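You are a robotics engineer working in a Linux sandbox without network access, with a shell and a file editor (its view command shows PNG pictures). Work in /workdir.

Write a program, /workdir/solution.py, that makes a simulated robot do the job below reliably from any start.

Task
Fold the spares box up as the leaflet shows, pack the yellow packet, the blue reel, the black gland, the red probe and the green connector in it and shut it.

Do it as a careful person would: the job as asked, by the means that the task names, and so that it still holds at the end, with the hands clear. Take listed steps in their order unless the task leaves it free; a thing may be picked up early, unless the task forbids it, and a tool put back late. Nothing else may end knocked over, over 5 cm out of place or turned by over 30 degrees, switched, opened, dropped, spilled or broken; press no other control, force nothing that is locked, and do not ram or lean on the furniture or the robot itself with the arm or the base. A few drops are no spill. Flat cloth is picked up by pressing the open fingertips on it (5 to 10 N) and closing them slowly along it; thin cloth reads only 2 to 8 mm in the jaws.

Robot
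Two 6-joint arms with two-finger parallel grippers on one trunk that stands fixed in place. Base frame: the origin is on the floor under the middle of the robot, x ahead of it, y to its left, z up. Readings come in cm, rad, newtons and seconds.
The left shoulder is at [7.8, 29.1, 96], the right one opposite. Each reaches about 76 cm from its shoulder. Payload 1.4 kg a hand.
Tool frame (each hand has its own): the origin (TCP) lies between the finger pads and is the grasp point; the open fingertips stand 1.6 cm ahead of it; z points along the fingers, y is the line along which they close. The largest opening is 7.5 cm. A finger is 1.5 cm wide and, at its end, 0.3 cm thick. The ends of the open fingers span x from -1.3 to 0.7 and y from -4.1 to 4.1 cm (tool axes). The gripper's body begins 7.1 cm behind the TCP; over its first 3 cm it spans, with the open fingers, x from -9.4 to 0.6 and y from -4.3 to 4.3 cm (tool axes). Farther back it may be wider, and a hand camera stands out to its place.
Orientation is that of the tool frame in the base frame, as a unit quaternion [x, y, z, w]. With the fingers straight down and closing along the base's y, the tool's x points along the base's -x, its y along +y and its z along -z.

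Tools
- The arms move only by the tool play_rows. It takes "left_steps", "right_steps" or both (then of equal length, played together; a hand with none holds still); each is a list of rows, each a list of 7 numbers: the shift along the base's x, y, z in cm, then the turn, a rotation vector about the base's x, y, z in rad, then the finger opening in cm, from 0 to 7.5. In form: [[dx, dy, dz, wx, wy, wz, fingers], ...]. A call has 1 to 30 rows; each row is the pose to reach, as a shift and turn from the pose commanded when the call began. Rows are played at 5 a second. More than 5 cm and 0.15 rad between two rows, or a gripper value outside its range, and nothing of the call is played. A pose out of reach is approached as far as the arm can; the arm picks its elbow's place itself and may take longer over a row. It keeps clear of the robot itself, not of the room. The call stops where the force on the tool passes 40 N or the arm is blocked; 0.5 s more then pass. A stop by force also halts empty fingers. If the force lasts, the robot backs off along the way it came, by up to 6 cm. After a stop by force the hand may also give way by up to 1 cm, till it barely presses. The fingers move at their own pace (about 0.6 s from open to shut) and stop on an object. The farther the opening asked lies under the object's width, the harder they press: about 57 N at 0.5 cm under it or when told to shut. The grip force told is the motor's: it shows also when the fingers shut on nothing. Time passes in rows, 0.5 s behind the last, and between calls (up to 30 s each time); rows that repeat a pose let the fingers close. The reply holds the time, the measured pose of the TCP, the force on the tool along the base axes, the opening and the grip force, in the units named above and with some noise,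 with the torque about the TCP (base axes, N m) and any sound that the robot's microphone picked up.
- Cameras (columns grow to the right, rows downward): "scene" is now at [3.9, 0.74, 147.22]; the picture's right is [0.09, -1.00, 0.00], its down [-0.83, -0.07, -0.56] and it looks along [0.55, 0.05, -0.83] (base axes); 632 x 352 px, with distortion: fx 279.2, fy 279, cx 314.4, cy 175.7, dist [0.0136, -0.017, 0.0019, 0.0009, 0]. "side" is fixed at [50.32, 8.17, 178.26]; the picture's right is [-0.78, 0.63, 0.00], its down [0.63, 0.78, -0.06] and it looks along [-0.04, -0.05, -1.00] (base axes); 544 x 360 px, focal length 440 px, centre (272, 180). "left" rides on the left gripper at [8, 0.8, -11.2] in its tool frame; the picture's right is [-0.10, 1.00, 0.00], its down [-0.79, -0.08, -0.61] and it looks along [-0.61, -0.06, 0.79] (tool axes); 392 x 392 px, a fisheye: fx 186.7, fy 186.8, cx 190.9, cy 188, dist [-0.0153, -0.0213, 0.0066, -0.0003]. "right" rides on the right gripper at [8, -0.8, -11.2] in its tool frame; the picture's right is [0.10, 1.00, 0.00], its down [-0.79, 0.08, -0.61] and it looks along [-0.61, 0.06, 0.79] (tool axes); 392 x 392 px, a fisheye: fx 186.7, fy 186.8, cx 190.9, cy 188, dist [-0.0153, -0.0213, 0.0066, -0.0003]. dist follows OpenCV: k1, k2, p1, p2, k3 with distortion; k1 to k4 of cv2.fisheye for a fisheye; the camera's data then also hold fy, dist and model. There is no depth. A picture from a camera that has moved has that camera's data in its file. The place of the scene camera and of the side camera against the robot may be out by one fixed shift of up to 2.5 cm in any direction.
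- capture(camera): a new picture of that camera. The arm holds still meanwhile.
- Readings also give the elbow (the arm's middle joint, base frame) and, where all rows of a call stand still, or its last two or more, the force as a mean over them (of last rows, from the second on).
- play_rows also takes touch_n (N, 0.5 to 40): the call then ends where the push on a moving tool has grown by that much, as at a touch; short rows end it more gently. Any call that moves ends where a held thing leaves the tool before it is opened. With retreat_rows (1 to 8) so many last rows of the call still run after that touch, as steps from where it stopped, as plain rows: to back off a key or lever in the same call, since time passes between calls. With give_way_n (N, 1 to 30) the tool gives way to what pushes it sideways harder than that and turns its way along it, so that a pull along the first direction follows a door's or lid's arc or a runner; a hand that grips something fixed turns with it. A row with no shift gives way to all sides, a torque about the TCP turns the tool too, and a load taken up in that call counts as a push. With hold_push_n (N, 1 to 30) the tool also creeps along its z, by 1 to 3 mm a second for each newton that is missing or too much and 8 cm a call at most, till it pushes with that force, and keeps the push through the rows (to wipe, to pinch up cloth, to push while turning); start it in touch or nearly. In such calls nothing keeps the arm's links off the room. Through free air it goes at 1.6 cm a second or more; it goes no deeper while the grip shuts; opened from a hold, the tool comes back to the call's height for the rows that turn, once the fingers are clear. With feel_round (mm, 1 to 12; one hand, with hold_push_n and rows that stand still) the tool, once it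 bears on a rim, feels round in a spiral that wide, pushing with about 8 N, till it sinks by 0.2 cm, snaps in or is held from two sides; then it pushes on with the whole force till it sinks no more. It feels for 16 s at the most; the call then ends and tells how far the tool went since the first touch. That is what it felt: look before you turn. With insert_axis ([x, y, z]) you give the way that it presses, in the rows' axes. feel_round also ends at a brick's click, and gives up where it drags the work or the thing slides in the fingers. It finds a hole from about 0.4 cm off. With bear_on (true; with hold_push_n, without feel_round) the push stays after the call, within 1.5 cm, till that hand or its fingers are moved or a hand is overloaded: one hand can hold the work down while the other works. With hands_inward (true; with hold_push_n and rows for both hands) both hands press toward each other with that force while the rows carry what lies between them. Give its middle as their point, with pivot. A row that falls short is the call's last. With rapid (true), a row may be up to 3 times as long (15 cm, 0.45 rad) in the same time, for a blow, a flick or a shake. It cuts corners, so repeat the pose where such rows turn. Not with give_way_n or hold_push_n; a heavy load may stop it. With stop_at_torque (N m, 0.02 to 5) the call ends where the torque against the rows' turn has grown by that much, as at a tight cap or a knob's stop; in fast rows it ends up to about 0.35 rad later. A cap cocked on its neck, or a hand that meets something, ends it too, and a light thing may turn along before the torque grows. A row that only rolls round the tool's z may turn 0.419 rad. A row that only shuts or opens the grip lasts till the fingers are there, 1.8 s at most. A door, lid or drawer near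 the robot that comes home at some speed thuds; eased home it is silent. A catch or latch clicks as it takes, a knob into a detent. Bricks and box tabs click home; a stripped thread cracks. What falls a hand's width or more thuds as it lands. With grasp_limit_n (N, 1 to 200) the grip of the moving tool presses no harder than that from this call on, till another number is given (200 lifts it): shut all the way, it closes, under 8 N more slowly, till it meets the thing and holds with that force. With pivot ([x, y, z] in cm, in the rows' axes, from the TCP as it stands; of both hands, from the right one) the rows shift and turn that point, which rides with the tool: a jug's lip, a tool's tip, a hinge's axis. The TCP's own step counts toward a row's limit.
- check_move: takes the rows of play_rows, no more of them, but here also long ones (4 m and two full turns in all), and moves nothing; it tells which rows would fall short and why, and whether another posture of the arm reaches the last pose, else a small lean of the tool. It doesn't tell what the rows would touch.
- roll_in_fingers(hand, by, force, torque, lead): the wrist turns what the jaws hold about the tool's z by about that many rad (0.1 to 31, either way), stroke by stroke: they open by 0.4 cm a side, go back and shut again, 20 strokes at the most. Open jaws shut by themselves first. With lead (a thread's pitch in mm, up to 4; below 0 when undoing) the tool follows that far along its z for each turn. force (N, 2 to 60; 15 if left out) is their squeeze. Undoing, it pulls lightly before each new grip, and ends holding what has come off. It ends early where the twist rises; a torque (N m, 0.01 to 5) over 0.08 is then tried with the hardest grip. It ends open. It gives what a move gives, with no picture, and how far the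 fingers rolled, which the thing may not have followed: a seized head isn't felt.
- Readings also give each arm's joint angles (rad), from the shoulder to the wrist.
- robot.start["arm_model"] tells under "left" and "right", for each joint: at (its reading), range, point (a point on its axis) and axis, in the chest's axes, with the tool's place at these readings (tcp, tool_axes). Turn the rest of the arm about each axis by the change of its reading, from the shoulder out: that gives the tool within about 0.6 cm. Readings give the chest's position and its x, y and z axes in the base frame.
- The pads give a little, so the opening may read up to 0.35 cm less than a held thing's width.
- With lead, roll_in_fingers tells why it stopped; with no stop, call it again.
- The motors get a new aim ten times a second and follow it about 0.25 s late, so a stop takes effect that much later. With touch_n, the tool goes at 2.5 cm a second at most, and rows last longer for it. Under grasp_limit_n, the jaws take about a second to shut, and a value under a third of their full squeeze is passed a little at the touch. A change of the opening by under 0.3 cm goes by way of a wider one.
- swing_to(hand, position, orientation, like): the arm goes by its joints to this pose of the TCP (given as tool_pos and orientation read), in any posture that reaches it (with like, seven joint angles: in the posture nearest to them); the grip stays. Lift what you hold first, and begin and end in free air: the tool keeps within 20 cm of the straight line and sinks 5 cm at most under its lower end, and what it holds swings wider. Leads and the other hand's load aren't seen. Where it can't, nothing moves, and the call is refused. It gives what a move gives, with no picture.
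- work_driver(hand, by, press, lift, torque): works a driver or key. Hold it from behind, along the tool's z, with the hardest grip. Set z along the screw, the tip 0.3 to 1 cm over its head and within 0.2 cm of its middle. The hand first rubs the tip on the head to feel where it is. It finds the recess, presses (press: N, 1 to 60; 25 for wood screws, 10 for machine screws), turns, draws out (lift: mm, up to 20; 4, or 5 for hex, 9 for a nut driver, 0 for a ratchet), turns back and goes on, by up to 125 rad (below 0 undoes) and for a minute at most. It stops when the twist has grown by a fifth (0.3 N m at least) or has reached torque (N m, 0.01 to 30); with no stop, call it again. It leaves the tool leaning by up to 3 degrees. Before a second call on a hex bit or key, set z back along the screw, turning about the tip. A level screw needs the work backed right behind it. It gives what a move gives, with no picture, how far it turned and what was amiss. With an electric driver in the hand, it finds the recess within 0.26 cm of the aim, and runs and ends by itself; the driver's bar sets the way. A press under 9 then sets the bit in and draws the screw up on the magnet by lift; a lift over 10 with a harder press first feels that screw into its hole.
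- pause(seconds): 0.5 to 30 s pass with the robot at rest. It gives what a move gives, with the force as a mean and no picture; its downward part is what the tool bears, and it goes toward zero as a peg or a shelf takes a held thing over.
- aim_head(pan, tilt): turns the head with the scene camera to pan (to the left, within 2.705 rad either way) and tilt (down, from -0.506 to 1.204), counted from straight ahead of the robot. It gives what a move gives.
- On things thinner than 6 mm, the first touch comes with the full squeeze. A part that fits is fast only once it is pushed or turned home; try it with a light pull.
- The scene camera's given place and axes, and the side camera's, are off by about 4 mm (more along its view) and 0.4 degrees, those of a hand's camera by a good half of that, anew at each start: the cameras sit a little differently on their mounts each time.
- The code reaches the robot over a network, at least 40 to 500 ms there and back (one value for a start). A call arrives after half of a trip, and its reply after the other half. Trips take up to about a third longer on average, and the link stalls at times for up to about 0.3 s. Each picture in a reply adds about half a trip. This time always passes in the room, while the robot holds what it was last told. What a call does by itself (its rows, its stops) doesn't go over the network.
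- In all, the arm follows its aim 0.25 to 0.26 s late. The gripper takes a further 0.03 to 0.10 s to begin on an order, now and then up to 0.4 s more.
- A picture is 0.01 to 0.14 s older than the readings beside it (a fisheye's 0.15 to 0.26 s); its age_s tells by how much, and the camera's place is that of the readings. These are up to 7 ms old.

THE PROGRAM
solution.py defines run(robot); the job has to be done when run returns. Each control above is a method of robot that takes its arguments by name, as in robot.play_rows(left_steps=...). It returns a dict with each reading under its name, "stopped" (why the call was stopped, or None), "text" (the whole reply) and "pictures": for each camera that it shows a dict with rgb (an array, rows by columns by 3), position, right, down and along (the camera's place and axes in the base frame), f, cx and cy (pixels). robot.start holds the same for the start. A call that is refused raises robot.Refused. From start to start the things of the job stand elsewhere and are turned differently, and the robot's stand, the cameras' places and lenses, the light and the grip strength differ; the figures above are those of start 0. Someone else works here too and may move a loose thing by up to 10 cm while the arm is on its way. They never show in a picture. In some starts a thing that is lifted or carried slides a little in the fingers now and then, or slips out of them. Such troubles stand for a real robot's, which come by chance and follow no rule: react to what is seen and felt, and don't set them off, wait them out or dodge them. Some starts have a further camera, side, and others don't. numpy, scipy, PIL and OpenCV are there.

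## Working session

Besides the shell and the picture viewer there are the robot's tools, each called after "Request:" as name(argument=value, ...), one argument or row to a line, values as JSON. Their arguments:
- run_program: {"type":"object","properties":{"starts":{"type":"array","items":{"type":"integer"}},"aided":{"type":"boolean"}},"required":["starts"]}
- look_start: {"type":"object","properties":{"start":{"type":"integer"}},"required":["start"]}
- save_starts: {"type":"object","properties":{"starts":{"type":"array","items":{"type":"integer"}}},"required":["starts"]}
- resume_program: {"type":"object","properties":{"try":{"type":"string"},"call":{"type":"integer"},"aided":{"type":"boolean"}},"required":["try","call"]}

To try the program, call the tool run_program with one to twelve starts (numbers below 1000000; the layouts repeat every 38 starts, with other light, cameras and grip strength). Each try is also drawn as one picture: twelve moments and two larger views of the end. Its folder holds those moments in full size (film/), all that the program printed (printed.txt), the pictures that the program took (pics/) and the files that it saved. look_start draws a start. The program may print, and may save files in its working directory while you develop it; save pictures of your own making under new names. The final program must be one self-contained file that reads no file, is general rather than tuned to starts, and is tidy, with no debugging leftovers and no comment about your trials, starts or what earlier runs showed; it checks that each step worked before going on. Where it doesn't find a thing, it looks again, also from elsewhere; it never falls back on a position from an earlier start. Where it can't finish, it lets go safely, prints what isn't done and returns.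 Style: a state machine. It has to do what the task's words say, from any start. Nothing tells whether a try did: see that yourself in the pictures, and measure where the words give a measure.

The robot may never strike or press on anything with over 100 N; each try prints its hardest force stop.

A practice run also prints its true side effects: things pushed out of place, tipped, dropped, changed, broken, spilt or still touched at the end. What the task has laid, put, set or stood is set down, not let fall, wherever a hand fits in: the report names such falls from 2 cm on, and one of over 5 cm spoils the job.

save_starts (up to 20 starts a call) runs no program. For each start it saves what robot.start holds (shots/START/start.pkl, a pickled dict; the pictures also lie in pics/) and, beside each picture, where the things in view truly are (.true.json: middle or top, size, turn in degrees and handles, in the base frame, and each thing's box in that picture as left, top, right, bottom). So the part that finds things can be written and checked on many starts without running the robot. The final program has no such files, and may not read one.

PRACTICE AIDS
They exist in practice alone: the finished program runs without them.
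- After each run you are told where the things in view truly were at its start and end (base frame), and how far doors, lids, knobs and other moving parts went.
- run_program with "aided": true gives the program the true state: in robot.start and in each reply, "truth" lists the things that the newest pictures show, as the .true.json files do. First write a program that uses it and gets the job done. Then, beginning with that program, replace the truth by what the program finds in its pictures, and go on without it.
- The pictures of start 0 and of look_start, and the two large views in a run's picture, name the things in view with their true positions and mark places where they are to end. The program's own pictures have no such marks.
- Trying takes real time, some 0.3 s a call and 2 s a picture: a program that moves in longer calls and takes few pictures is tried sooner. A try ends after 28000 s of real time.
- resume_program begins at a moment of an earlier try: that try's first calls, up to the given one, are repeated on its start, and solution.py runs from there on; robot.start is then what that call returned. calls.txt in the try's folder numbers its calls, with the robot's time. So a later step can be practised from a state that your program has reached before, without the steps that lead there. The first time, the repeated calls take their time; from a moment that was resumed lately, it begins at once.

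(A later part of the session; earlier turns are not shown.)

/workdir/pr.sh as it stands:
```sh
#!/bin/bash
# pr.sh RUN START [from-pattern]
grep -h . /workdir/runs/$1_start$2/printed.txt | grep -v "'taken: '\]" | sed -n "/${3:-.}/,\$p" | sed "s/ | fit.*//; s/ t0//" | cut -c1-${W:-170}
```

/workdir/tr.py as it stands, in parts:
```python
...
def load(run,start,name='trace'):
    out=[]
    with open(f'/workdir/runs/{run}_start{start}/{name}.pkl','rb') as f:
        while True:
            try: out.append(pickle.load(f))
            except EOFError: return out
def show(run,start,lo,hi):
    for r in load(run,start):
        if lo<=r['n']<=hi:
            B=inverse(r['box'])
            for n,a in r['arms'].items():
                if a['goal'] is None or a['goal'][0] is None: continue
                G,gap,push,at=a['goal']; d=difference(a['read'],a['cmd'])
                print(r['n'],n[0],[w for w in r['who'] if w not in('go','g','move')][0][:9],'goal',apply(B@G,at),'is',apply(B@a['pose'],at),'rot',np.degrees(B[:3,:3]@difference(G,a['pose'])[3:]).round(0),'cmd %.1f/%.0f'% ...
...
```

```bash
cd /workdir && cat p/8_job* src/devjob.py solution.py tr.py
```

```text
# ------------------------------------------------------------------ the job

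class State(Enum):
    SURVEY = 'finding the box and the parts'
    CLEAR = 'making room for the box'
    SIDES = 'folding up the sides'
    EARS = 'folding in the ears'
    FRONT = 'rolling over the front wall'
    WINGS = 'folding in the wings and the flap'
    LID = 'raising the lid'
    PACK = 'packing the parts'
    SHUT = 'shutting the box'
    RECOVER = 'backing off'
    DONE = 'done'


class Job:
    """A state machine. Each state's handler does one thing, looks at the result and names the next state."""

    def __init__(self, robot):
        self.rig = Rig(robot)
        self.bench = Bench(self.rig)
        self.hands = None
        self.tries = Counter()
        self.packed = set()
        self.state = self.interrupted = State.SURVEY

    def run(self):
        while self.state is not State.DONE:
            try:
                self.state = getattr(self, self.state.name.lower())()
            except Stopped:
                if self.state is not State.RECOVER:
                    self.interrupted = self.state
                self.state = State.RECOVER

    def may(self, what, limit):
        """Counts a try and tells whether it is within the limit."""
        self.tries[what] += 1
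        return self.tries[what] <= limit

    def must(self, what, limit):
        if not self.may(what, limit):
            raise Stuck(f'{what} failed')

    @property
    def angles(self):
        return self.bench.box.angles

    def recover(self):
        """Frees the hands after a move was cut short, and looks at what has come of it."""
        self.must('backing off', 25)
        self.tries['blocked'] += 1
        for arm in self.rig.arms[::(-1) ** self.tries['blocked']]:
            homeward = unit((arm.chain.shoulder - arm.reading()[:3, 3]) * (1, 1, 0))
            arm.rise(None if arm.load else min(WIDE, arm.gap + 1.5), homeward * 4 * (self.tries['blocked'] > 1))
        for arm in self.rig.arms:
            if arm.load:
                self.hands.put(arm, arm.load, self.rig.headroom)
        if self.hands:
            self.bench.look(*HINGES)
        self.tries['blocked'] = 0
        return self.interrupted

    def survey(self):
        self.must('the calibration', 3)
        if not self.bench.calibrate(self.bench.find_blank()):
            return State.SURVEY
        self.hands = Hands(self.bench)
        self.bench.find_parts(PARTS)
        return State.CLEAR

    def work_pose(self, sides, overhang):
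        """Where the box is best worked on, with its middle at least that far from the table's edge."""
        bench, sense = self.bench, self.hands.sense
        x, y, yaw = (38.5, 5, 8) if sides else (40, 0, 0)
        return table_pose(max(min(x, bench.leaflet - (20 if sides else 17.5)), bench.front_edge + overhang),
                          min(y * sense, bench.left_edge - 29 + 9 * sense), 90 + (90 + yaw) * sense)

    def bring(self, sides=False, near=False):
        """Has the box at its work pose; near is for work that needs table under its near side."""
        goal = self.work_pose(sides, 10 if near else 6)
        for _ in range(3):
            change = difference(self.bench.box.pose, goal)
            if abs(change[0]) < 1.6 and abs(change[1]) < 2.5 and abs(change[5]) < 0.07:
                return
            self.hands.drag(goal)
            self.bench.look()

    def elbow_room(self, points):
        """How far these points are from where the box and the fingers will yet go."""
        blank = np.vstack([EDGES.point, lattice((-6, -2, 2, 6), (-4, 0, 4, 16, 19, 22), (0,))])
        goals = [self.work_pose(sides, overhang) for sides in (True, False) for overhang in (6, 10)]
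        path = [blend(self.bench.box.pose, goal, share) for goal in goals[:2] for share in np.linspace(0, 1, 6)]
        return np.minimum(*(cKDTree(np.vstack([apply(T, blank) for T in poses])).query(points)[0] - border
                            for poses, border in ((goals, 4), (path, 0.7))))

    def arms_for(self, part):
        return sorted(self.rig.arms, key=lambda arm: norm(self.bench.places[part][:3, 3] - arm.chain.shoulder))

    def free_spots(self, part, arm):
        """Spots on the table for a part, the best first: out of the box's way, uncrowded and in easy reach."""
        spots, room = PLAN[::3, ::3], self.bench.room[::3, ::3]
        spots, room = spots[room > 3.5], room[room > 3.5]
        cost = (3 * np.maximum(0, part.size[0] / 2 + 1.5 - self.elbow_room(spots)) + 2 * np.maximum(0, 5.5 - room) +
                0.04 * norm(spots - self.bench.places[part][:3, 3]) + 0.5 * np.maximum(0, np.abs(spots[:, 1]) - 42) +
                0.3 * np.maximum(0, np.abs(norm((spots - arm.chain.shoulder)[:, :2]) - 38) - 12) +
                0.4 * np.maximum(0, -arm.side * spots[:, 1]))
        return spots[np.argsort(cost)[:400]]

    def set_aside(self, part):
        """Moves a part to a free spot from which it can be packed."""
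        bench, hands, place = self.bench, self.hands, self.bench.places[part]
        headings = [heading for heading in range(0, 360, 15) if hands.grasp(part, place, heading, 0).gap < WIDE or
                    abs(sind(heading)) < 0.3 or abs(cosd(heading)) < 0.3 and part.size[0] < 6]
        options = sorted(product(headings, (10, 25, 40, 50, 60)),
                         key=lambda o: o[1] + (not part.round) * (45 * abs(sind(2 * o[0])) + 20 * abs(sind(o[0]))))
        for arm in self.arms_for(part):
            (heading, tilt), margin = arm.choose(lambda *grip: [hands.grasp(part, place, *grip)], options, 1)
            if margin < 0.2:
                continue
            for spot, skew in product(self.free_spots(part, arm), (0, 35, -35, 70, -70)):
                goal = table_pose(*spot[:2], bearing(spot - arm.chain.shoulder) - heading + skew)
                way = hands.grasp(part, goal, heading, tilt)
                if arm.margin([way]) > 1.5 and any(arm.margin([hands.grasp(part, goal, end, 18)]) > 1.5 for end in (0, 180)):
                    if hands.pick(arm, part, heading, tilt) and hands.put(arm, way, TABLE + 4.5):
                        bench.places[part] = goal
                    bench.find_parts([part for part in PARTS if part not in self.packed])
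                    return
        raise Stuck(f'the {part.name} is out of reach')

    def clear(self):
        for part in PARTS:
            if self.elbow_room(self.bench.places[part][:3, 3]) < part.size[0] / 2 and self.may(('clear', part), 3):
                self.set_aside(part)
                return State.CLEAR
        return State.SIDES

    def is_near(self, name):
        return PANELS[name].hinge[0] * self.hands.sense > 0

    def start_crease(self, arm, name, sides):
        """Gives a panel that lies too flat for a finger one more stroke. Tells whether it needed one."""
        hinges = ('wall top', 'inner wall') if name == 'wall top' else (name,)
        angle = sum(self.angles[hinge] for hinge in hinges)
        if angle > (13 if name == 'wall top' else 15 if self.tries[f'creasing the {name}'] >= 4 else 20):
            return False
        self.must(f'creasing the {name}', 10)
        self.bring(sides, self.is_near(name))
        self.hands.pinch_up(arm, name, max(0, angle))
        self.bench.look(*hinges)
        return True

    def sides(self):
        hands, names = self.hands, ('left side', 'right side')[::int(self.hands.sense)]
        if any(self.start_crease(hands.front_arm, name, True) for name in ('wall top', *names)):
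            return State.SIDES
        for name, arm in zip(names, (hands.front_arm, hands.lid_arm)):
            if self.angles[name] < 78 and self.may(name, 3):
                self.bring(sides=True)
                hands.hold_down(arm.other, 9.5 * hands.own_end(arm.other)[1])
                hands.push_over(arm, name, 153, 18, 16)
                arm.other.rise()
                self.bench.look(*(hinge for hinge in HINGES if hinge.startswith(name.split()[0]) and 'wing' not in hinge))
                return State.SIDES
            if self.angles[name] < 70:
                raise Stuck(f'the {name} does not stay up')
        return State.EARS

    def ears(self):
        hands = self.hands
        for end, arm, y in (('back', hands.lid_arm, -10.5), ('front', hands.front_arm, 4.5)):
            names = [name for name in (f'left {end} ear', f'right {end} ear') if self.angles[name] < 80]
            if names:
                self.must(f'folding in the {end} ears', 4)
                self.bring()
                if end == 'front' and self.tries['folding in the front ears'] > 1 and self.angles['wall top'] > 17:
                    hands.hold_down(arm, -15)
                    arm.rise()
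                hands.hold_down(arm.other, y)
                for name in names:
                    hands.fold_ear(arm, name)
                arm.other.rise()
                self.bench.look(*names, 'wall top')
                return State.EARS
        return State.FRONT

    def front(self):
        hands = self.hands
        if self.angles['front wall'] > 80 and self.angles['wall top'] + self.angles['inner wall'] > 165:
            if self.rig.clicks < 2 and self.may('pressing the wall top', 2):
                hands.press_wall_top()
                self.bench.look('front wall', 'wall top', 'inner wall')
                return State.FRONT
            return State.WINGS
        self.must('locking the front wall', 4)
        self.bring()
        self.rig.clicks = 0
        hands.hold_down(hands.lid_arm, 4.5)
        hands.roll_front()
        hands.lock_front()
        hands.lid_arm.rise()
        self.bench.look('front wall', 'wall top', 'inner wall')
        return State.FRONT

    def wings(self):
        hands, names = self.hands, ('left wing', 'right wing', 'flap')
        if any(self.start_crease(hands.lid_arm, name, False) for name in names):
            return State.WINGS
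        for name in names:
            # The wings have to drop into the box freely; the flap keeps its spring, which holds the lid shut.
            if self.angles[name] < (45 if name == 'flap' else 85):
                self.must(f'folding the {name}', 5)
                self.bring()
                if name == 'flap':
                    hands.hold_down(hands.front_arm, 14.5)
                    hands.push_over(hands.lid_arm, name, 97 + 7 * self.tries['folding the flap'], 20)
                else:
                    hands.hold_down(hands.front_arm, 10.5, 22)
                    hands.push_over(hands.lid_arm, name, 165, 16, 9.5)
                hands.front_arm.rise()
                self.bench.look(name)
                return State.WINGS
        return State.LID

    def lid(self):
        hands = self.hands
        if self.angles['back wall'] + self.angles['lid'] > 27:
            return State.PACK
        self.must('raising the lid', 4)
        self.bring(near=True)
        self.rig.headroom = TABLE + 20
        hands.hold_down(hands.front_arm, -1, 38)
        hands.raise_lid()
        hands.front_arm.rise()
        self.bench.look('back wall', 'lid')
        return State.LID

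    def pack(self):
        part = next((part for part in PARTS if part not in self.packed), None)
        if part is None:
            return State.SHUT
        self.must(f'packing the {part.name}', 6)
        bench, hands = self.bench, self.hands
        slot = apply(bench.box.pose, (part.slot[0] * hands.sense, part.slot[1], CARD))
        for arm in self.arms_for(part):
            def plan(heading, tilt):
                azimuth = bearing(-hands.own_end(arm) if part.round else -hands.sense * X)
                goal = pose(bench.box.pose[:3, :3] @ turn(Z, azimuth - heading), slot)
                return [hands.grasp(part, place, heading, tilt) for place in (bench.places[part], goal)]

            headings = range(0, 360, 30) if part.round else (0, 180)
            grip, margin = arm.choose(plan, [(heading, tilt) for tilt in (18, 28, 36) for heading in headings], 1.5)
            if margin > 0.8:
                height = bench.box.place(EDGES).point[:, 2].max() + 2.5 if arm is hands.lid_arm else TABLE + 7.5
                if hands.pick(arm, part, *grip) and hands.put(arm, plan(*grip)[1], height):
                    self.packed.add(part)
                    bench.look()
                else:
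                    bench.find_parts([part for part in PARTS if part not in self.packed])
                return State.PACK
        self.set_aside(part)
        return State.PACK

    def shut(self):
        if self.angles['back wall'] + self.angles['lid'] > 172:
            return State.DONE
        self.must('shutting the lid', 3)
        self.rig.headroom = TABLE + 22
        self.hands.lower_lid(7.3)
        self.hands.tuck_flap(7.3, 1.5)
        self.bench.look('back wall', 'lid')
        return State.SHUT


def run(robot):
    Job(robot).run()
"dev harness: truth overrides + logging"
import sys,os,time,pickle,traceback,zlib; sys.path.insert(0,'/workdir/src')
import final
from final import *
np.set_printoptions(precision=1,suppress=True,linewidth=200)
TN={h:'spares box '+h.replace('wing','lid wing').replace('flap','lid flap') for h in HINGES}
AB={h:''.join(w[0] for w in h.split()).upper() for h in HINGES}; AB['flap']='FL'; AB['lid']='LID'
KNOWN=set(pickle.load(open('/workdir/shots/0/start.pkl','rb')))|{'truth'}
START=int(os.getcwd().split('start')[-1].split('_')[0]) if 'start' in os.getcwd() else 33
class D: T={}; fresh=set(); G=np.eye(4); log=[]; job=None; usetruth=True; n=0
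def P(*a,**k): print(*a,**k,flush=True)
_take=Rig.take
def take(s,r):
    D.n+=1
    for t in r.get('truth',[]): D.T[t['name']]=t; D.fresh.add(t['name'])
    odd=[k+': '+str(v)[:150] for k,v in r.items() if k not in KNOWN and 'mean' not in k and 'allow a turn' not in k and 'stop' not in k and k!='taken']
    if odd: P('   !',D.n,str(odd).split('can: ')[-1].replace('the arm would meet','meets').replace('(1 is at the shoulder)','')[:110])
    if r['stopped']: P('   STOP',D.n,r['stopped'][11:80],r['left_force'],r['right_force'])
    return _take(s,r)
Rig.take=take
_move=Rig.move
def move(s,paths,*a,**k):
    err=None; D.moving=True
    try: return _move(s,paths,*a,**k)
    finally:
        fr=sys._getframe(1); names=[]
        while fr and len(names)<5: names.append(fr.f_code.co_name); fr=fr.f_back
        R=s.readings
        with open('trace.pkl','ab') as f: pickle.dump(dict(n=D.n,t=R['clock'],who=names,box=D.job.bench.box and D.job.bench.box.pose,k=k,text=R['text'][:0],stop=R['stopped'],
          arms={x.name:dict(goal=(paths[x][-1].pose,paths[x][-1].gap,paths[x][-1].push,paths[x][-1].at) if x in paths else None,pose=x.pose(paths[x][-1].push if x in paths else np.zeros(3)),cmd=x.command,read=x.reading(),gap=x.gap,ff=x.read('finger_force'),force=x.read('force'),q=x.read('joint angles')) for x in s.arms}),f)
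Rig.move=move
def truebox():
    b=D.T['spares box']; yaw=b['yaw']; c=vec(*b['centre']); e=[]
    for n,y in (('lid flap',25.57),('lid',12.27),('inner wall',-12.93)):
        t=D.T.get('spares box '+n)
        if t and t['name'] in D.fresh:
            d=turn(Z,-yaw)@(vec(*t['pivot'])-c)
            if abs(d[1]-y)<.3: e.append((-d[0]/y,y*y))
    if e: yaw+=np.clip(np.degrees(sum(a*w for a,w in e)/(60+sum(w for a,w in e))),-.5,.5)
    return D.G@table_pose(c[0],c[1],yaw)
def trueangles():
    A={h:D.T[TN[h]]['now'] for h in HINGES if TN[h] in D.T}
    for n,k,L in (('lid','back wall',5.12),('wall top','front wall',5.13)):
        if TN[k] not in D.fresh and TN[n] in D.fresh and 'spares box' in D.fresh:
            b=D.T['spares box']; d=turn(Z,-b['yaw'])@(vec(*D.T[TN[n]]['pivot'])-vec(*b['centre'])); A[k]=D.T[TN[k]]['now']=bearing((abs(d[1])-7.15,d[2]))
    return A
def angstr(names=HINGES):
    A=trueangles(); b=D.T.get('spares box')
    return ' '.join('%s=%.0f%s'%(AB[h],A[h],'' if TN[h] in D.fresh else '?') for h in names if h in A and abs(A[h])>1.5)+(' @%.1f,%.1f,%.0f t%s'%(*b['centre'][:2],b['yaw']%360,b['tilt']) if b else '')
def trueplace(part):
    t=D.T[part.name]; return D.G@table_pose(*t['centre'][:2],t['yaw']+90*(t['size'][0]<t['size'][1]))
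_init=View.__init__
def init(s,p,arm): _init(s,p,arm); s.raw=p
View.__init__=init
def packv(v): return dict(pic={k:x for k,x in v.raw.items() if k!='rgb'},png=cv2.imencode('.png',v.raw['rgb'])[1],pose=v.pose,arm=v.arm and v.arm.name,tools=[a.pose() for a in D.job.rig.arms])
def log(kind,views,**k):
    with open('log.pkl','ab') as f: pickle.dump(dict(kind=kind,n=D.n,views=[packv(v) for v in views],T=dict(D.T),fresh=set(D.fresh),G=D.G,**k),f)
def snap(tag,names=HINGES,cams=(None,)):
    D.fresh=set(); rig=D.job.rig
    views=[rig.view(c) for c in cams]
    log('snap',views,tag=tag,true=(truebox(),trueangles()))
    P('    ',tag,angstr(names),'gap %.2f f%.0f'%(D.job.hands.front_arm.gap,D.job.hands.front_arm.read('finger_force')),rig.left.read('force'),rig.right.read('force'))
_cal=Bench.calibrate
def calibrate(s,ov):
    f='/workdir/cal/new_%d.pkl'%START
    if os.path.exists(f) and D.usetruth:
        c=Calibration(s.rig,s.box); c.first_guess,e=pickle.load(open(f,'rb')); c.first_guess=Box(c.first_guess); c.misfits(e); s.box=c.box; ov.pose=s.rig.camera_pose(ov); s.map_table(ov); ok=True
    else:
        ok=_cal(s,ov); c=D.cal
        P('cal',ok,Counter(o.view.arm and o.view.arm.name for o in c.outlines),'rms %.2f'%np.mean([np.sqrt(np.mean(m**2)) for m in c.misfits(c.errors)[:-2]]),[m.round(1) for m in c.misfits(c.errors)[-2:]])
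        if ok: pickle.dump((c.first_guess.pose,c.errors),open(f,'wb'))
    if 'spares box' in D.T:
        D.G=np.eye(4); D.G=s.box.pose@inverse(D.B0)
    P('table front %.1f left %.1f leaflet %.1f G'%(s.front_edge,s.left_edge,s.leaflet),(s.box.pose[:2,3]-D.B0[:2,3]) if 'spares box' in D.T else '','t=%.0f'%s.rig.readings['clock']); return ok
Bench.calibrate=calibrate
_ci=Calibration.__init__
def ci(s,*a): _ci(s,*a); D.cal=s
Calibration.__init__=ci
_fb=Bench.find_blank
def fb(s):
    v=_fb(s)
    if 'spares box' in D.T: D.G=np.eye(4); D.B0=truebox()
    return v
Bench.find_blank=fb
def look(s,*hinges):
    D.fresh=set(); views=s.watch(); before=s.box; A=trueangles(); T=truebox()
    log('look',views,before=(before.pose,before.angles),hinges=hinges,true=(T,A))
    box,n,share=fit_box(views,before.changed(None,A)); e=difference(T,box.pose)
    bad=norm(e[:3])>.45 or abs(e[5])>.025
    if D.T['spares box']['tilt']>8: raise Stuck('box tipped '+angstr())
    s.box=box.changed(T) if bad else box
    P('  look %.0fs'%s.rig.readings['clock'],angstr(),'| fit %.2f %.2f %.1f n%d %.2f'%(e[0],e[1],np.degrees(e[5]),n,share),'BAD'*int(bad))
def find_parts(s,parts):
    D.fresh=set(); v=s.overview(); s.map_table(v) if max(s.box.angles.values())<5 else None; log('parts',[v],box=(s.box.pose,s.box.angles))
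    for p in parts: s.places[p]=trueplace(p)
def locate(s,part,arm):
    D.fresh=set(); v=s.rig.view(arm); log('locate',[v],part=part.name,expected=s.places[part]); old=s.places[part]; new=trueplace(part)
    if part.round: new[:3,:3]=old[:3,:3]
    if new[:3,0]@old[:3,0]<0: new=new@pose(turn(Z,180))
    s.places[part]=new; return True
def aid(): Bench.look,Bench.find_parts,Bench.locate=look,find_parts,locate
def traced(cls,name):
    f=getattr(cls,name)
    def g(s,*a,**k):
        P(name,*[x.name if hasattr(x,'name') else np.round(x,1) if isinstance(x,(float,np.floating)) else '' if isinstance(x,(Way,np.ndarray)) else x for x in a]); r=f(s,*a,**k)
        if isinstance(r,(bool,np.bool_)): P('   ->',r)
        return r
    setattr(cls,name,g)
for n in 'drag pinch_up push_over fold_ear roll_front lock_front press_wall_top raise_lid lower_lid tuck_flap pick put'.split(): traced(Hands,n)
traced(Job,'recover'); traced(Job,'set_aside')
_choose=Arm.choose
def choose(s,plan,options,enough=1.5):
    o,m=_choose(s,plan,options,enough)
    if m<1 or len(o)>2: P('   <%s %s %.1f>'%(s.name,tuple(np.round(x,1).item() if not isinstance(x,str) else x for x in o),m))
    return o,m
Arm.choose=choose
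def main(robot,cls=Job):
    t=time.time()
    for x in robot.start.get('truth',[]): D.T[x['name']]=x
    try: D.job=cls(robot); D.job.run()
    except Stuck as e: P('STUCK',e)
    except Exception: P(traceback.format_exc())
    P('END sim %.0f real %.0f cpu %.0f'%(D.job.rig.readings['clock'],time.time()-t,time.process_time()),'\n'*3000)
import sys; sys.path.insert(0,'/workdir/src')
from devjob import *
aid()
N=('back wall','lid','flap','left wing','right wing','left back ear','right back ear','front wall')
def note(s,tag):
    snap(tag,N,cams=(None,s.rig.left,s.rig.right))
Hands.note=note
_po=Hands.push_over
def po(s,arm,name,top,m,force=0):
    if name=='flap' and START==14: top,force=165,9.5
    return _po(s,arm,name,top,m,force)
Hands.push_over=po
class J(Job):
    def pack(s):
        try: return Job.pack(s)
        except Stuck as e:
            P('SKIP',e); s.packed.add(next(p for p in PARTS if p not in s.packed)); return State.PACK
    def shut(s):
        if s.angles['back wall']+s.angles['lid']>172: return State.DONE
        s.must('shutting the lid',4); s.rig.headroom=TABLE+22; h=s.hands
        V=[(7.3,1.5),(0,2.5),(7.3,0),(0,1)]; gap,lift=V[(s.tries['shutting the lid']-1+(START in (8,20)))%4]
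        s.bring()
        h.lower_lid(gap); h.note('lowered')
        if s.angles['flap']>85:
            a=h.lid_arm; a.trim=np.zeros(6); a.go(h.on_lid(86,78,6.5,5,gap=gap),h.on_lid(88,94,6.5,12),step=.5,hold=4,ramp=True); h.note('home'); a.rise()
        else: h.tuck_flap(gap,lift)
        s.bench.look('back wall','lid','flap'); s.rig.pause(20); h.note('later')
        if START==14: return State.DONE
        return State.SHUT
def run(robot): main(robot,J)
import sys,pickle; sys.path.insert(0,'/workdir/src')
from final import *
np.set_printoptions(precision=2,suppress=True,linewidth=220)
def load(run,start,name='trace'):
    out=[]
    with open(f'/workdir/runs/{run}_start{start}/{name}.pkl','rb') as f:
        while True:
            try: out.append(pickle.load(f))
            except EOFError: return out
def show(run,start,lo,hi):
    for r in load(run,start):
        if lo<=r['n']<=hi:
            B=inverse(r['box'])
            for n,a in r['arms'].items():
                if a['goal'] is None or a['goal'][0] is None: continue
                G,gap,push,at=a['goal']; d=difference(a['read'],a['cmd'])
                print(r['n'],n[0],[w for w in r['who'] if w not in('go','g','move')][0][:9],'goal',apply(B@G,at),'is',apply(B@a['pose'],at),'rot',np.degrees(B[:3,:3]@difference(G,a['pose'])[3:]).round(0),'cmd %.1f/%.0f'%(norm(d[:3]),np.degrees(norm(d[3:]))),'gap',gap if gap is None else round(gap,1),a['gap'],a['ff'],'F',(B[:3,:3]@a['force']).round(0),(r['stop'] or '')[25:60])
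if __name__=='__main__': show(sys.argv[1],*map(int,sys.argv[2:]))
def getview(d):
    p=dict(d['pic']); p['rgb']=cv2.imdecode(d['png'],1); v=View(p,None); v.arm=d['arm']; v.pose=d['pose']; v.raw=p; v.tools=d['tools']; return v
```

```bash
cd /workdir && W=150 ./pr.sh 058 8 'raise_lid' | head -40; echo ======; W=150 ./pr.sh 058 14 'push_over right flap' | head -30; echo =====; W=150 ./pr.sh 058 15 'push_over left flap' | head -30
```

```text
raise_lid
  look 932s FW=90 WT=83 IW=96 FL=64 LS=89? LFE=90 LBE=92? LW=88 RS=89? RFE=90 RBE=90? RW=101 @39.5,1.0,178
raise_lid
  look 968s FW=90 WT=83 IW=96 FL=64 LS=89? LFE=90 LBE=92? LW=88 RS=89? RFE=90 RBE=90? RW=100 @39.5,1.0,178
raise_lid
  look 1005s FW=90 WT=83 IW=96 FL=64 LS=89? LFE=90 LBE=92? LW=88 RS=89? RFE=90 RBE=90? RW=100 @39.5,1.0,178
raise_lid
  look 1042s FW=90 WT=83 IW=96 FL=64 LS=89? LFE=90 LBE=92? LW=88 RS=89? RFE=90 RBE=90? RW=100 @39.6,1.0,178
STUCK raising the lid failed
END sim 1042 real 803 cpu 34 
======
push_over right flap 165 20 9.5
   <right (25, 0, 90) 4.0>
  look 1038s FW=90 WT=84 IW=95 FL=101 LS=89? LFE=90 LBE=94? LW=95 RS=89? RFE=90 RBE=92? RW=101 @41.5,1.7,180
raise_lid
  look 1079s FW=90 WT=84 IW=95 FL=101 LS=89? LFE=90 LBE=94? LW=95 RS=89? RFE=90 RBE=92? RW=101 @41.5,1.6,180
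raise_lid
  look 1117s FW=90 WT=84 IW=95 FL=101 LS=89? LFE=90 LBE=94? LW=95 RS=89? RFE=90 RBE=92? RW=101 @41.5,1.6,180
raise_lid
  look 1155s FW=90 WT=84 IW=95 FL=101 LS=89? LFE=90 LBE=94? LW=95 RS=89? RFE=90 RBE=92? RW=101 @41.5,1.6,180
raise_lid
  look 1195s FW=90 WT=84 IW=95 FL=101 LS=89? LFE=90 LBE=94? LW=95 RS=89? RFE=90 RBE=92? RW=101 @41.5,1.6,180
STUCK raising the lid failed
END sim 1195 real 897 cpu 36 
=====
push_over left flap 104 20 0
   <left (25, 30, -90) 4.1>
  look 1166s FW=90 WT=85 IW=94 FL=65 LS=89? LFE=90 LBE=90? LW=101 RS=89? RFE=90 RBE=94? RW=91 @39.9,-1.9,359
raise_lid
  look 1207s FW=90 WT=85 IW=95 FL=65 LS=89? LFE=90 LBE=90? LW=101 RS=89? RFE=90 RBE=94? RW=91 @39.8,-1.9,359
raise_lid
  look 1248s FW=90 WT=85 IW=95 FL=65 LS=89? LFE=90 LBE=90? LW=100 RS=89? RFE=90 RBE=94? RW=91 @39.9,-1.9,359
raise_lid
  look 1287s FW=90 WT=84 IW=95 FL=65 LS=89? LFE=90 LBE=90? LW=100 RS=89? RFE=90 RBE=94? RW=91 @39.9,-1.9,359
raise_lid
  look 1325s FW=90 WT=84 IW=95 FL=65 LS=89? LFE=90 LBE=90? LW=100 RS=89? RFE=90 RBE=94? RW=91 @39.9,-1.9,359
STUCK raising the lid failed
END sim 1325 real 948 cpu 40 
```

```bash
cd /workdir && W=170 ./pr.sh 058 33 | head -190
```

```text
table front 24.5 left 42.0 leaflet 69.6 G [-0.7  0.3] t=7
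set_aside yellow packet
pick left yellow packet 0 10
   -> True
put left  76.5
   -> True
set_aside green connector
pick right green connector 90 25
   -> True
put right  76.5
   -> True
drag 
  look 78s  @39.2,4.5,188
pinch_up left wall top 0
   <left (1, 0, 0) 3.7>
  look 105s WT=10 @39.2,4.5,188
pinch_up left wall top 8.8
   <left (1, 0, 0) 3.7>
  look 128s WT=11 @39.4,4.0,188
pinch_up left wall top 11.2
   <left (1, 0, 0) 3.4>
  look 150s WT=14 @39.4,3.6,188
pinch_up left left side 0.1
   <left (1, 10, 4) 1.6>
  look 178s WT=14 LS=21? @39.2,3.5,189
pinch_up left right side 0.1
   <left (-1, -10, -4) 2.4>
  look 202s WT=14 LS=21? RS=21? @39.3,3.4,188
push_over left left side 153 18 16
   <left (0, 18, 120) 2.8>
  look 248s WT=14 LS=86? LFE=-11 LBE=-11? RS=21? @39.3,3.4,188
push_over right right side 153 18 16
   <right (-10, 18, -90) 2.1>
  look 284s WT=14 LS=86? LFE=-11 LBE=-11? RS=86? RFE=-11 RBE=-11 @39.3,3.4,189
drag 
  look 308s WT=14 LS=86? LFE=-11 LBE=-11? RS=85? RFE=-11 RBE=-11 @40.5,-0.1,182
fold_ear right left back ear
   <right (30, -3, 90, 0) 2.1>
fold_ear right right back ear
   <right (22, 12, 0, 0) 3.0>
  look 359s WT=14 LS=87? LFE=-11 LBE=94? RS=86? RFE=-11 RBE=12 @40.6,0.5,181
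fold_ear right right back ear
   <right (30, 20, 0, 0) 1.5>
  look 390s WT=14 LS=86? LFE=-11 LBE=94? RS=86 RFE=-11 RBE=91? @41.0,0.7,183
fold_ear left left front ear
   <left (30, 5, 90, 8) 1.7>
fold_ear left right front ear
   <left (30, 12, 0, 8) 1.4>
  look 445s WT=14 LS=84? LFE=94 LBE=94? RS=85 RFE=90 RBE=91? @41.0,0.8,183
roll_front
   STOP 243 row 30 (left hand): the held thing left the tool; the commanded pose  [2.1, -3.0, -0.2] [0.5, 0.7, 0.0]
   STOP 245 row 2 (left hand): the held thing left the tool; the commanded pose i [0.5, -1.3, 1.6] [0.5, 0.0, -0.9]
lock_front
   ! 250 ['heard: click, click']
  look 509s FW=90 WT=79 IW=100 LS=89 LFE=90 LBE=94 RS=89 RFE=90 RBE=91 @41.0,0.7,183
pinch_up right left wing 0.2
   <right (1, 0, 0) 3.9>
   STOP 274 row 9 (right hand): the arm was blocked (hand on something outside);  [-1.0, -0.6, -0.1] [0.1, 0.2, 0.5]
recover
  look 546s FW=90 WT=79 IW=100 LS=89 LFE=90 LBE=94 LW=6 RS=89 RFE=90 RBE=91 @41.1,0.6,184
pinch_up right left wing 6.3
   <right (1, 0, 0) 3.7>
   STOP 294 row 9 (right hand): the arm was blocked (hand on something outside);  [-0.1, 0.1, 0.1] [-0.3, -0.2, 0.8]
recover
  look 582s FW=90 WT=79 IW=100 LS=89 LFE=90 LBE=94 LW=25 RS=89 RFE=90 RBE=91 @41.0,0.6,183
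pinch_up right right wing 0.3
   <right (-1, 20, -1.5) 1.2>
  look 617s FW=90 WT=79 IW=100 LS=89? LFE=90 LBE=94? LW=25 RS=89? RFE=90 RBE=91? RW=4 @40.9,0.5,183
pinch_up right right wing 3.5
   <right (-1, 20, -1.5) 1.3>
  look 650s FW=90 WT=79 IW=100 LS=89? LFE=90 LBE=94? LW=25 RS=89? RFE=90 RBE=91? RW=24 @40.8,0.5,183
pinch_up right flap 0.3
   <right (-1, 0, 0) 4.2>
  look 677s FW=90 WT=79 IW=100 FL=23 LS=89? LFE=90 LBE=94? LW=25 RS=89? RFE=90 RBE=91? RW=24 @40.8,0.4,183
push_over right left wing 165 16 9.5
   <right (-10, 18, -150) 1.9>
  look 721s FW=90 WT=79 IW=100 FL=23 LS=89? LFE=90 LBE=94? LW=101 RS=89? RFE=90 RBE=91? RW=24 @40.8,0.4,183
push_over right right wing 165 16 9.5
   <right (10, 18, 90) 2.1>
  look 765s FW=90 WT=79 IW=100 FL=23 LS=89? LFE=90 LBE=94? LW=101 RS=89? RFE=90 RBE=91? RW=101 @40.8,0.4,184
push_over right flap 104 20 0
   <right (25, 0, 90) 5.4>
  look 804s FW=90 WT=79 IW=100 FL=64 LS=89? LFE=90 LBE=94? LW=101 RS=89? RFE=90 RBE=91? RW=101 @40.8,0.5,184
raise_lid
  look 841s FW=90 WT=79 IW=100 BW=2? FL=64 LS=89? LFE=90 LBE=94? LW=101 RS=89? RFE=90 RBE=91? RW=101 @40.8,0.5,184
raise_lid
  look 878s FW=90 WT=79 IW=100 BW=27? FL=65 LS=89? LFE=90 LBE=94? LW=101 RS=89? RFE=90 RBE=91? RW=100 @40.9,0.4,184
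raise_lid
  look 913s FW=90 WT=79 IW=100 BW=33? FL=65 LS=89? LFE=90 LBE=94? LW=101 RS=89? RFE=90 RBE=91? RW=100 @40.9,0.3,184
pick left yellow packet 0 18
   -> False
pick left yellow packet 0 18
   -> True
put left  79.5
   -> True
  look 956s FW=90 WT=79 IW=100 BW=33? FL=65 LS=89? LFE=90 LBE=94? LW=101 RS=89? RFE=90 RBE=91? RW=100 @40.9,0.4,184
pick left blue reel 0 18
   -> True
put left  79.5
   -> True
  look 982s FW=90 WT=79 IW=100 BW=33? FL=65 LS=89? LFE=90 LBE=94? LW=101 RS=89? RFE=90 RBE=91? RW=100 @40.9,0.4,184
pick left black gland 0 18
   -> True
put left  79.5
   -> True
  look 1011s FW=90 WT=79 IW=100 BW=32? FL=65 LS=89? LFE=90 LBE=94? LW=101 RS=89? RFE=90 RBE=83? RW=100 @40.7,0.1,185
pick right red probe 0 18
   -> True
put right  88.5
   -> True
  look 1043s FW=90 WT=79 IW=100 BW=32? FL=65 LS=89? LFE=90 LBE=94? LW=101 RS=89? RFE=90 RBE=83? RW=100 @40.7,0.1,185
pick right green connector 0 18
   -> True
put right  88.5
   -> True
  look 1080s FW=90 WT=79 IW=100 BW=32? FL=65 LS=89? LFE=90 LBE=94? LW=101 RS=89? RFE=90 RBE=83? RW=100 @40.8,0.1,185
drag 
  look 1105s FW=90 WT=79 IW=100 BW=3? FL=63 LS=89? LFE=90 LBE=94? LW=101 RS=89? RFE=90 RBE=83? RW=100 @40.7,-0.3,181
lower_lid 7.3
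   STOP 571 row 9 (right hand): the force on the tool passed its limit at 40 N (t [-0.3, -0.1, -0.2] [-0.6, 2.2, 0.6]
recover
  look 1136s FW=90 WT=79 IW=100 BW=7? FL=63 LS=89? LFE=90 LBE=93? LW=101 RS=89 RFE=90 RBE=83? RW=100 @40.6,0.0,181
lower_lid 0
     lowered BW=90 LID=60 FL=63 LW=101 RW=100 LBE=93 RBE=90 FW=90 @40.7,0.2,182 gap 0.01 f41 [0.8, -0.9, -0.8] [-0.2, 0.2, 2.0]
tuck_flap 0 2.5
     swept BW=86 LID=74 FL=118 LW=101? RW=100 LBE=93? RBE=89 FW=90 @40.8,0.0,181 gap 0.01 f41 [-1.1, 4.4, 0.2] [0.8, -5.2, 3.1]
     entered BW=87 LID=89 FL=98 LW=101? RW=100? LBE=93? RBE=90 FW=90 @40.6,-0.2,182 gap 0.01 f41 [-0.4, 6.8, -2.2] [1.8, -4.1, 9.6]
     released BW=88 LID=95 FL=85 LW=101? RW=100 LBE=90 RBE=90 FW=90 @40.4,-0.4,182 gap 0.01 f41 [1.2, -1.6, 0.2] [0.4, 0.7, 4.9]
     home BW=88 LID=95 FL=85 LW=101? RW=100 LBE=90 RBE=90 FW=90 @40.4,-0.4,182 gap 0.01 f41 [-0.1, 0.1, -0.2] [0.0, -2.0, 17.2]
  look 1198s FW=90 WT=79 IW=100 BW=88 LID=95 FL=85 LS=89? LFE=90 LBE=90? LW=101? RS=89? RFE=90 RBE=90 RW=100? @40.4,-0.4,182
     later BW=88 LID=95 FL=85 LW=101? RW=100? LBE=90? RBE=90 FW=90 @40.4,-0.4,182 gap 0.01 f41 [-0.7, 0.3, 0.3] [-0.2, -0.2, 0.6]
END sim 1219 real 946 cpu 37 
```

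```bash
cd /workdir && python3 - <<'E'
from tr import *
for st in (8,33):
    R=[r for r in load('058',st) if 'raise_lid' in r['who']]
    print(st,[r['n'] for r in R][:14])
    show('058',st,R[0]['n'],R[5]['n'])
E
ls runs/058_start8/ runs/058_start8/film | head -40
```

```text
8 [444, 445, 446, 447, 448, 459, 460, 461, 462, 463, 474, 475, 476, 477]
444 r travel goal [-0.   30.56  7.97] is [-0.02 30.59  7.99] rot [0. 0. 0.] cmd 0.0/0 gap 0 0.0 15.5 F [-1. -1.  1.] 
445 r settle goal [-0.   30.06  1.97] is [-0.14 30.14  2.05] rot [ 0.  0. -0.] cmd 0.2/0 gap 0 0.0 15.2 F [-1. -0.  0.] 
446 r settle goal [-0.   30.06  1.97] is [-0.02 30.09  1.95] rot [ 0. -0. -0.] cmd 0.1/1 gap 0 0.0 15.2 F [-0. -0. -1.] 
447 r raise_lid goal [-0.    4.56 18.94] is [ 0.48  4.93 18.23] rot [ 1. -1.  0.] cmd 0.1/0 gap 0 0.0 15.6 F [1. 1. 0.] 
448 r raise_lid goal [-0.   26.51 17.49] is [ 0.12 26.48 17.13] rot [ 0. -1.  0.] cmd 0.3/1 gap 0 0.0 14.9 F [-1. -0. -1.] 
449 l rise goal [ 0.3  -3.52  7.23] is [ 0.43 -3.51  6.87] rot [-0. -0.  0.] cmd 0.4/0 gap None 0.0 41.1 F [-0.  1. -0.] 
450 l travel goal [  6.53 -21.87  20.  ] is [  6.45 -22.08  19.87] rot [-1.  0.  0.] cmd 0.2/1 gap None 0.0 40.9 F [-1.  1. -1.] 
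450 r travel goal [ 5.47 30.12 20.  ] is [ 5.3  30.18 19.91] rot [-0. -0. -0.] cmd 0.2/0 gap None 0.0 15.3 F [-1. -1.  1.] 
454 l travel goal [ 0.   -1.    8.28] is [-0.21 -1.2   8.59] rot [0. 0. 0.] cmd 0.4/0 gap 0 0.0 40.6 F [-0.  1.  1.] 
455 l settle goal [ 0.   -1.    1.08] is [-0.06 -1.06  1.45] rot [0. 0. 0.] cmd 0.4/0 gap 0 0.0 40.5 F [1. 0. 1.] 
456 l settle goal [ 0.   -1.    1.08] is [ 0.08 -1.09  1.01] rot [-0. -0. -0.] cmd 0.3/0 gap 0 0.0 41.1 F [ 1.  0. -0.] 
458 l press goal [ 0.   -1.    0.28] is [-0.06 -0.97  0.22] rot [-0.  0. -0.] cmd 9.9/18 gap 0 0.0 40.9 F [ 1. -1. 22.] 
459 r travel goal [ 0.   30.47  8.72] is [ 0.02 30.54  8.91] rot [0. 0. 0.] cmd 0.2/0 gap 0 0.0 15.3 F [-0. -0.  2.] 
33 [412, 413, 414, 415, 416, 428, 429, 430, 431, 432, 443, 444, 445, 446]
412 r travel goal [ 0.   30.55  7.95] is [-0.01 30.63  8.2 ] rot [0. 0. 0.] cmd 0.3/1 gap 0 0.0 0.1 F [-1.  1. -0.] 
413 r settle goal [ 0.   30.05  1.95] is [ 0.03 30.28  2.14] rot [ 0.  0. -0.] cmd 0.3/1 gap 0 0.0 0.0 F [ 1. -1.  1.] 
414 r settle goal [ 0.   30.05  1.95] is [ 0.04 30.04  1.9 ] rot [ 0. -0. -0.] cmd 0.2/0 gap 0 0.0 0.1 F [ 1. -0.  1.] 
415 r raise_lid goal [ 0.    4.55 18.92] is [ 0.53  4.7  18.19] rot [ 1. -1.  0.] cmd 0.2/0 gap 0 0.0 0.0 F [ 1.  0. -0.] 
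416 r raise_lid goal [ 0.   26.49 17.49] is [ 0.02 26.24 17.01] rot [-0. -1.  0.] cmd 0.4/1 gap 0 0.0 0.0 F [ 2. -1. -2.] 
417 l rise goal [ 0.41 -3.57  7.12] is [ 0.35 -3.5   6.93] rot [-0.  0.  0.] cmd 0.2/0 gap None 0.0 40.7 F [-1.  1. -0.] 
418 l travel goal [  4.27 -22.34  20.  ] is [  4.11 -22.22  19.97] rot [-1.  0. -0.] cmd 0.2/1 gap None 0.0 40.7 F [-1. -0.  0.] 
418 r travel goal [ 7.7  29.55 20.  ] is [ 7.47 29.49 19.97] rot [-0.  0. -0.] cmd 0.2/0 gap None 0.0 0.1 F [-1.  0.  1.] 
422 l travel goal [-0.   -1.    8.28] is [-0.17 -0.75  8.66] rot [0. 0. 0.] cmd 0.5/1 gap 0 0.0 41.0 F [ 2. -1.  1.] 
423 l settle goal [-0.   -1.    1.08] is [-0.05 -1.03  1.56] rot [0. 0. 0.] cmd 0.5/0 gap 0 0.0 40.6 F [0. 0. 0.] 
424 l settle goal [-0.   -1.    1.08] is [ 0.19 -1.14  0.91] rot [-0. -0.  0.] cmd 0.3/0 gap 0 0.0 41.1 F [ 2. -1.  1.] 
425 l settle goal [-0.   -1.    1.08] is [-0.03 -1.01  1.05] rot [ 0. -0.  0.] cmd 0.3/0 gap 0 0.0 40.9 F [ 0.  0. -0.] 
427 l press goal [-0.   -1.    0.28] is [-0.05 -0.69  0.28] rot [ 0. -0. -1.] cmd 10.7/19 gap 0 0.0 40.7 F [ 0.  1. 19.] 
428 r travel goal [-0.   30.42  9.05] is [-0.09 30.41  9.37] rot [0. 0. 0.] cmd 0.3/1 gap 0 0.0 0.1 F [ 2. -2.  1.] 
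runs/058_start8/:
calls.txt
film
film.png
log.pkl
pics
printed.txt
solution.py
trace.pkl

runs/058_start8/film:
00_0s.png
01_61s.png
02_106s.png
03_195s.png
04_271s.png
05_411s.png
06_495s.png
07_610s.png
08_713s.png
09_854s.png
10_968s.png
11_1042s.png
```

```bash
cd /workdir && for s in 8 1; do echo "=== $s"; W=150 ./pr.sh 058 $s | grep -v '^   <' | sed 's/ LS=8.? / /; s/ RS=8.? / /' | head -100 | cut -c1-130; done
```

```text
=== 8
table front 21.0 left 47.0 leaflet 57.5 G [0.6 0.6] t=8
set_aside red probe
pick right red probe 0 10
   -> True
put right  76.5
   -> True
set_aside green connector
pick right green connector 0 10
   -> True
put right  76.5
   -> True
drag 
  look 78s  @37.8,4.5,184
pinch_up left wall top 0
  look 106s WT=9 @37.8,4.5,184
pinch_up left wall top 8.5
  look 130s WT=10 IW=4 @37.9,4.3,184
pinch_up left left side 0
  look 157s WT=10 IW=4 LS=5? @38.0,4.3,184
pinch_up left left side 4.6
  look 183s WT=10 IW=4 LS=10? @37.9,4.2,184
pinch_up left left side 10.0
  look 206s WT=10 IW=4 LS=25? @37.4,4.1,185
pinch_up left right side 0
  look 231s WT=10 IW=4 LS=24? RS=19? @37.2,4.1,185
pinch_up left right side 19.4
  look 253s WT=10 IW=4 LS=24? RS=41? @37.6,4.2,184
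push_over left left side 153 18 16
  look 293s WT=10 IW=4 LFE=-8 LBE=-8? RS=41? @37.6,4.2,185
push_over right right side 153 18 16
  look 329s WT=10 IW=4 LFE=-8 LBE=-8? RFE=-10 RBE=-10 @37.6,4.2,185
drag 
  look 355s WT=11 IW=4 LFE=-8 LBE=-8? RFE=-10 RBE=-10 @39.4,-0.1,180
fold_ear right left back ear
fold_ear right right back ear
  look 411s WT=11 IW=4 LFE=-8 LBE=93? RFE=-10 RBE=20 @39.1,0.4,178
fold_ear right right back ear
  look 443s WT=11 IW=4 LFE=-8 LBE=92? RFE=-10 RBE=90? @39.3,0.6,179
fold_ear left left front ear
fold_ear left right front ear
  look 495s WT=11 IW=4 LFE=91 LBE=92? RFE=89 RBE=90? @39.4,0.7,178
roll_front
lock_front
  look 548s FW=90 WT=76 IW=103 LFE=90 LBE=92? RFE=90 RBE=90? @39.4,0.6,178
press_wall_top
   ! 279 ['heard: click, click']
  look 570s FW=90 WT=84 IW=96 LFE=90 LBE=92? RFE=90 RBE=90? @39.4,0.6,178
pinch_up right left wing 0.2
   STOP 296 row 9 (right hand): the arm was blocked (hand on something outside);  [-0.3, -0.1, -0.1] [1.1, -1.1, -0.7]
recover
  look 610s FW=90 WT=84 IW=96 LS=89 LFE=90 LBE=92 LW=6 RS=89 RFE=90 RBE=90 @39.5,0.6,178
pinch_up right left wing 6.1
   STOP 317 row 9 (right hand): the arm was blocked; the commanded pose is now th [-0.8, 0.8, 0.1] [-0.3, -0.1, 1.3]
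recover
  look 648s FW=90 WT=84 IW=96 LS=89 LFE=90 LBE=92 LW=22 RS=89 RFE=90 RBE=90 @39.4,0.6,178
pinch_up right right wing 0.3
  look 681s FW=90 WT=84 IW=96 LFE=90 LBE=92? LW=22 RFE=90 RBE=90? RW=18 @39.3,0.6,178
pinch_up right right wing 18.2
  look 713s FW=90 WT=84 IW=96 LFE=90 LBE=92? LW=22 RFE=90 RBE=90? RW=34 @39.5,0.6,178
pinch_up right flap 0.3
  look 740s FW=90 WT=84 IW=96 FL=12 LFE=90 LBE=92? LW=22 RFE=90 RBE=90? RW=34 @39.5,0.5,178
pinch_up right flap 12.0
  look 763s FW=90 WT=84 IW=96 FL=29 LFE=90 LBE=92? LW=22 RFE=90 RBE=90? RW=34 @39.5,1.0,178
push_over right left wing 165 16 9.5
  look 805s FW=90 WT=84 IW=96 FL=29 LFE=90 LBE=92? LW=88 RFE=90 RBE=90? RW=34 @39.5,1.0,178
push_over right right wing 165 16 9.5
  look 854s FW=90 WT=83 IW=96 FL=29 LFE=90 LBE=92? LW=88 RFE=90 RBE=90? RW=101 @39.5,1.0,178
push_over right flap 104 20 0
  look 894s FW=90 WT=83 IW=96 FL=64 LFE=90 LBE=92? LW=88 RFE=90 RBE=90? RW=101 @39.5,1.0,178
raise_lid
  look 932s FW=90 WT=83 IW=96 FL=64 LFE=90 LBE=92? LW=88 RFE=90 RBE=90? RW=101 @39.5,1.0,178
raise_lid
  look 968s FW=90 WT=83 IW=96 FL=64 LFE=90 LBE=92? LW=88 RFE=90 RBE=90? RW=100 @39.5,1.0,178
raise_lid
  look 1005s FW=90 WT=83 IW=96 FL=64 LFE=90 LBE=92? LW=88 RFE=90 RBE=90? RW=100 @39.5,1.0,178
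raise_lid
  look 1042s FW=90 WT=83 IW=96 FL=64 LFE=90 LBE=92? LW=88 RFE=90 RBE=90? RW=100 @39.6,1.0,178
STUCK raising the lid failed
END sim 1042 real 803 cpu 34 
=== 1
table front 30.5 left 37.5 leaflet 72.5 G [0.6 1. ] t=8
set_aside blue reel
pick left blue reel 0 10
   -> True
put left  76.5
   -> True
set_aside black gland
pick left black gland 180 10
   -> True
put left  76.5
   -> True
set_aside red probe
pick right red probe 0 10
   -> True
put right  76.5
   -> True
drag 
  look 104s  @40.5,4.3,178
drag 
  look 130s  @38.4,4.3,185
pinch_up left wall top 0
   STOP 88 row 9 (left hand): the held thing left the tool; the commanded pose i [0.3, -0.2, 0.7] [-0.2, -0.1, -0.1]
  look 160s WT=9 @38.4,4.4,185
pinch_up left wall top 8.0
  look 184s WT=13 @38.4,4.3,185
pinch_up left wall top 12.3
  look 212s WT=14 IW=3 @38.5,4.1,184
pinch_up left left side 0.1
  look 238s WT=14 IW=3 LS=6? @38.4,4.1,184
pinch_up left left side 6.0
  look 266s WT=14 IW=3 LS=23? @38.5,4.1,184
pinch_up left right side 0
  look 292s WT=14 IW=3 LS=23? RS=21? @38.5,4.1,184
push_over left left side 153 18 16
  look 336s WT=14 IW=3 LFE=-11 LBE=-11? RS=21? @38.5,4.1,184
push_over right right side 153 18 16
  look 373s WT=14 IW=3 LFE=-11 LBE=-11? RFE=-12 RBE=-12 @38.5,4.1,184
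drag 
  look 398s WT=14 IW=3 LFE=-11 LBE=-11? RFE=-12 RBE=-12 @39.3,-0.7,180
fold_ear right left back ear
fold_ear right right back ear
  look 451s WT=14 IW=3 LFE=-11 LBE=94? RFE=-12 RBE=13 @39.4,-0.3,179
fold_ear right right back ear
  look 484s WT=14 IW=3 LFE=-11 LBE=94? RFE=-12 RBE=92? @39.4,-0.3,180
fold_ear left left front ear
fold_ear left right front ear
  look 535s WT=14 IW=3 LFE=90 LBE=94? RFE=91 RBE=92? @39.4,-0.2,180
roll_front
lock_front
   ! 287 row 18 (row 18: meets the robot's body; short by 0.3 cm and 0.017 rad)"]
  look 590s FW=52 WT=46 IW=67 LS=87 LFE=88 LBE=94 RS=87 RFE=88 RBE=92 @39.5,-0.3,180
roll_front
lock_front
   ! 309 row 18 (row 18: meets the robot's body; short by 0.3 cm and 0.017 rad)"]
  look 640s FW=52 WT=16 IW=68 LS=87 LFE=90 LBE=94 RS=87 RFE=88 RBE=92 @39.6,-0.4,180
roll_front
lock_front
   STOP 331 row 11 (left hand): the held thing left the tool; the commanded pose  [0.0, 0.4, -0.9] [0.2, 0.4, 1.0]
  look 697s FW=49 WT=25 IW=66 LS=85 LFE=90 LBE=93 RS=86 RFE=84 RBE=91 @39.8,-1.1,180
roll_front
lock_front
  look 747s FW=52 WT=25 IW=68 LFE=90 LBE=93? RFE=85 RBE=91? @39.9,-1.2,180
STUCK locking the front wall failed
END sim 747 real 599 cpu 24 
```

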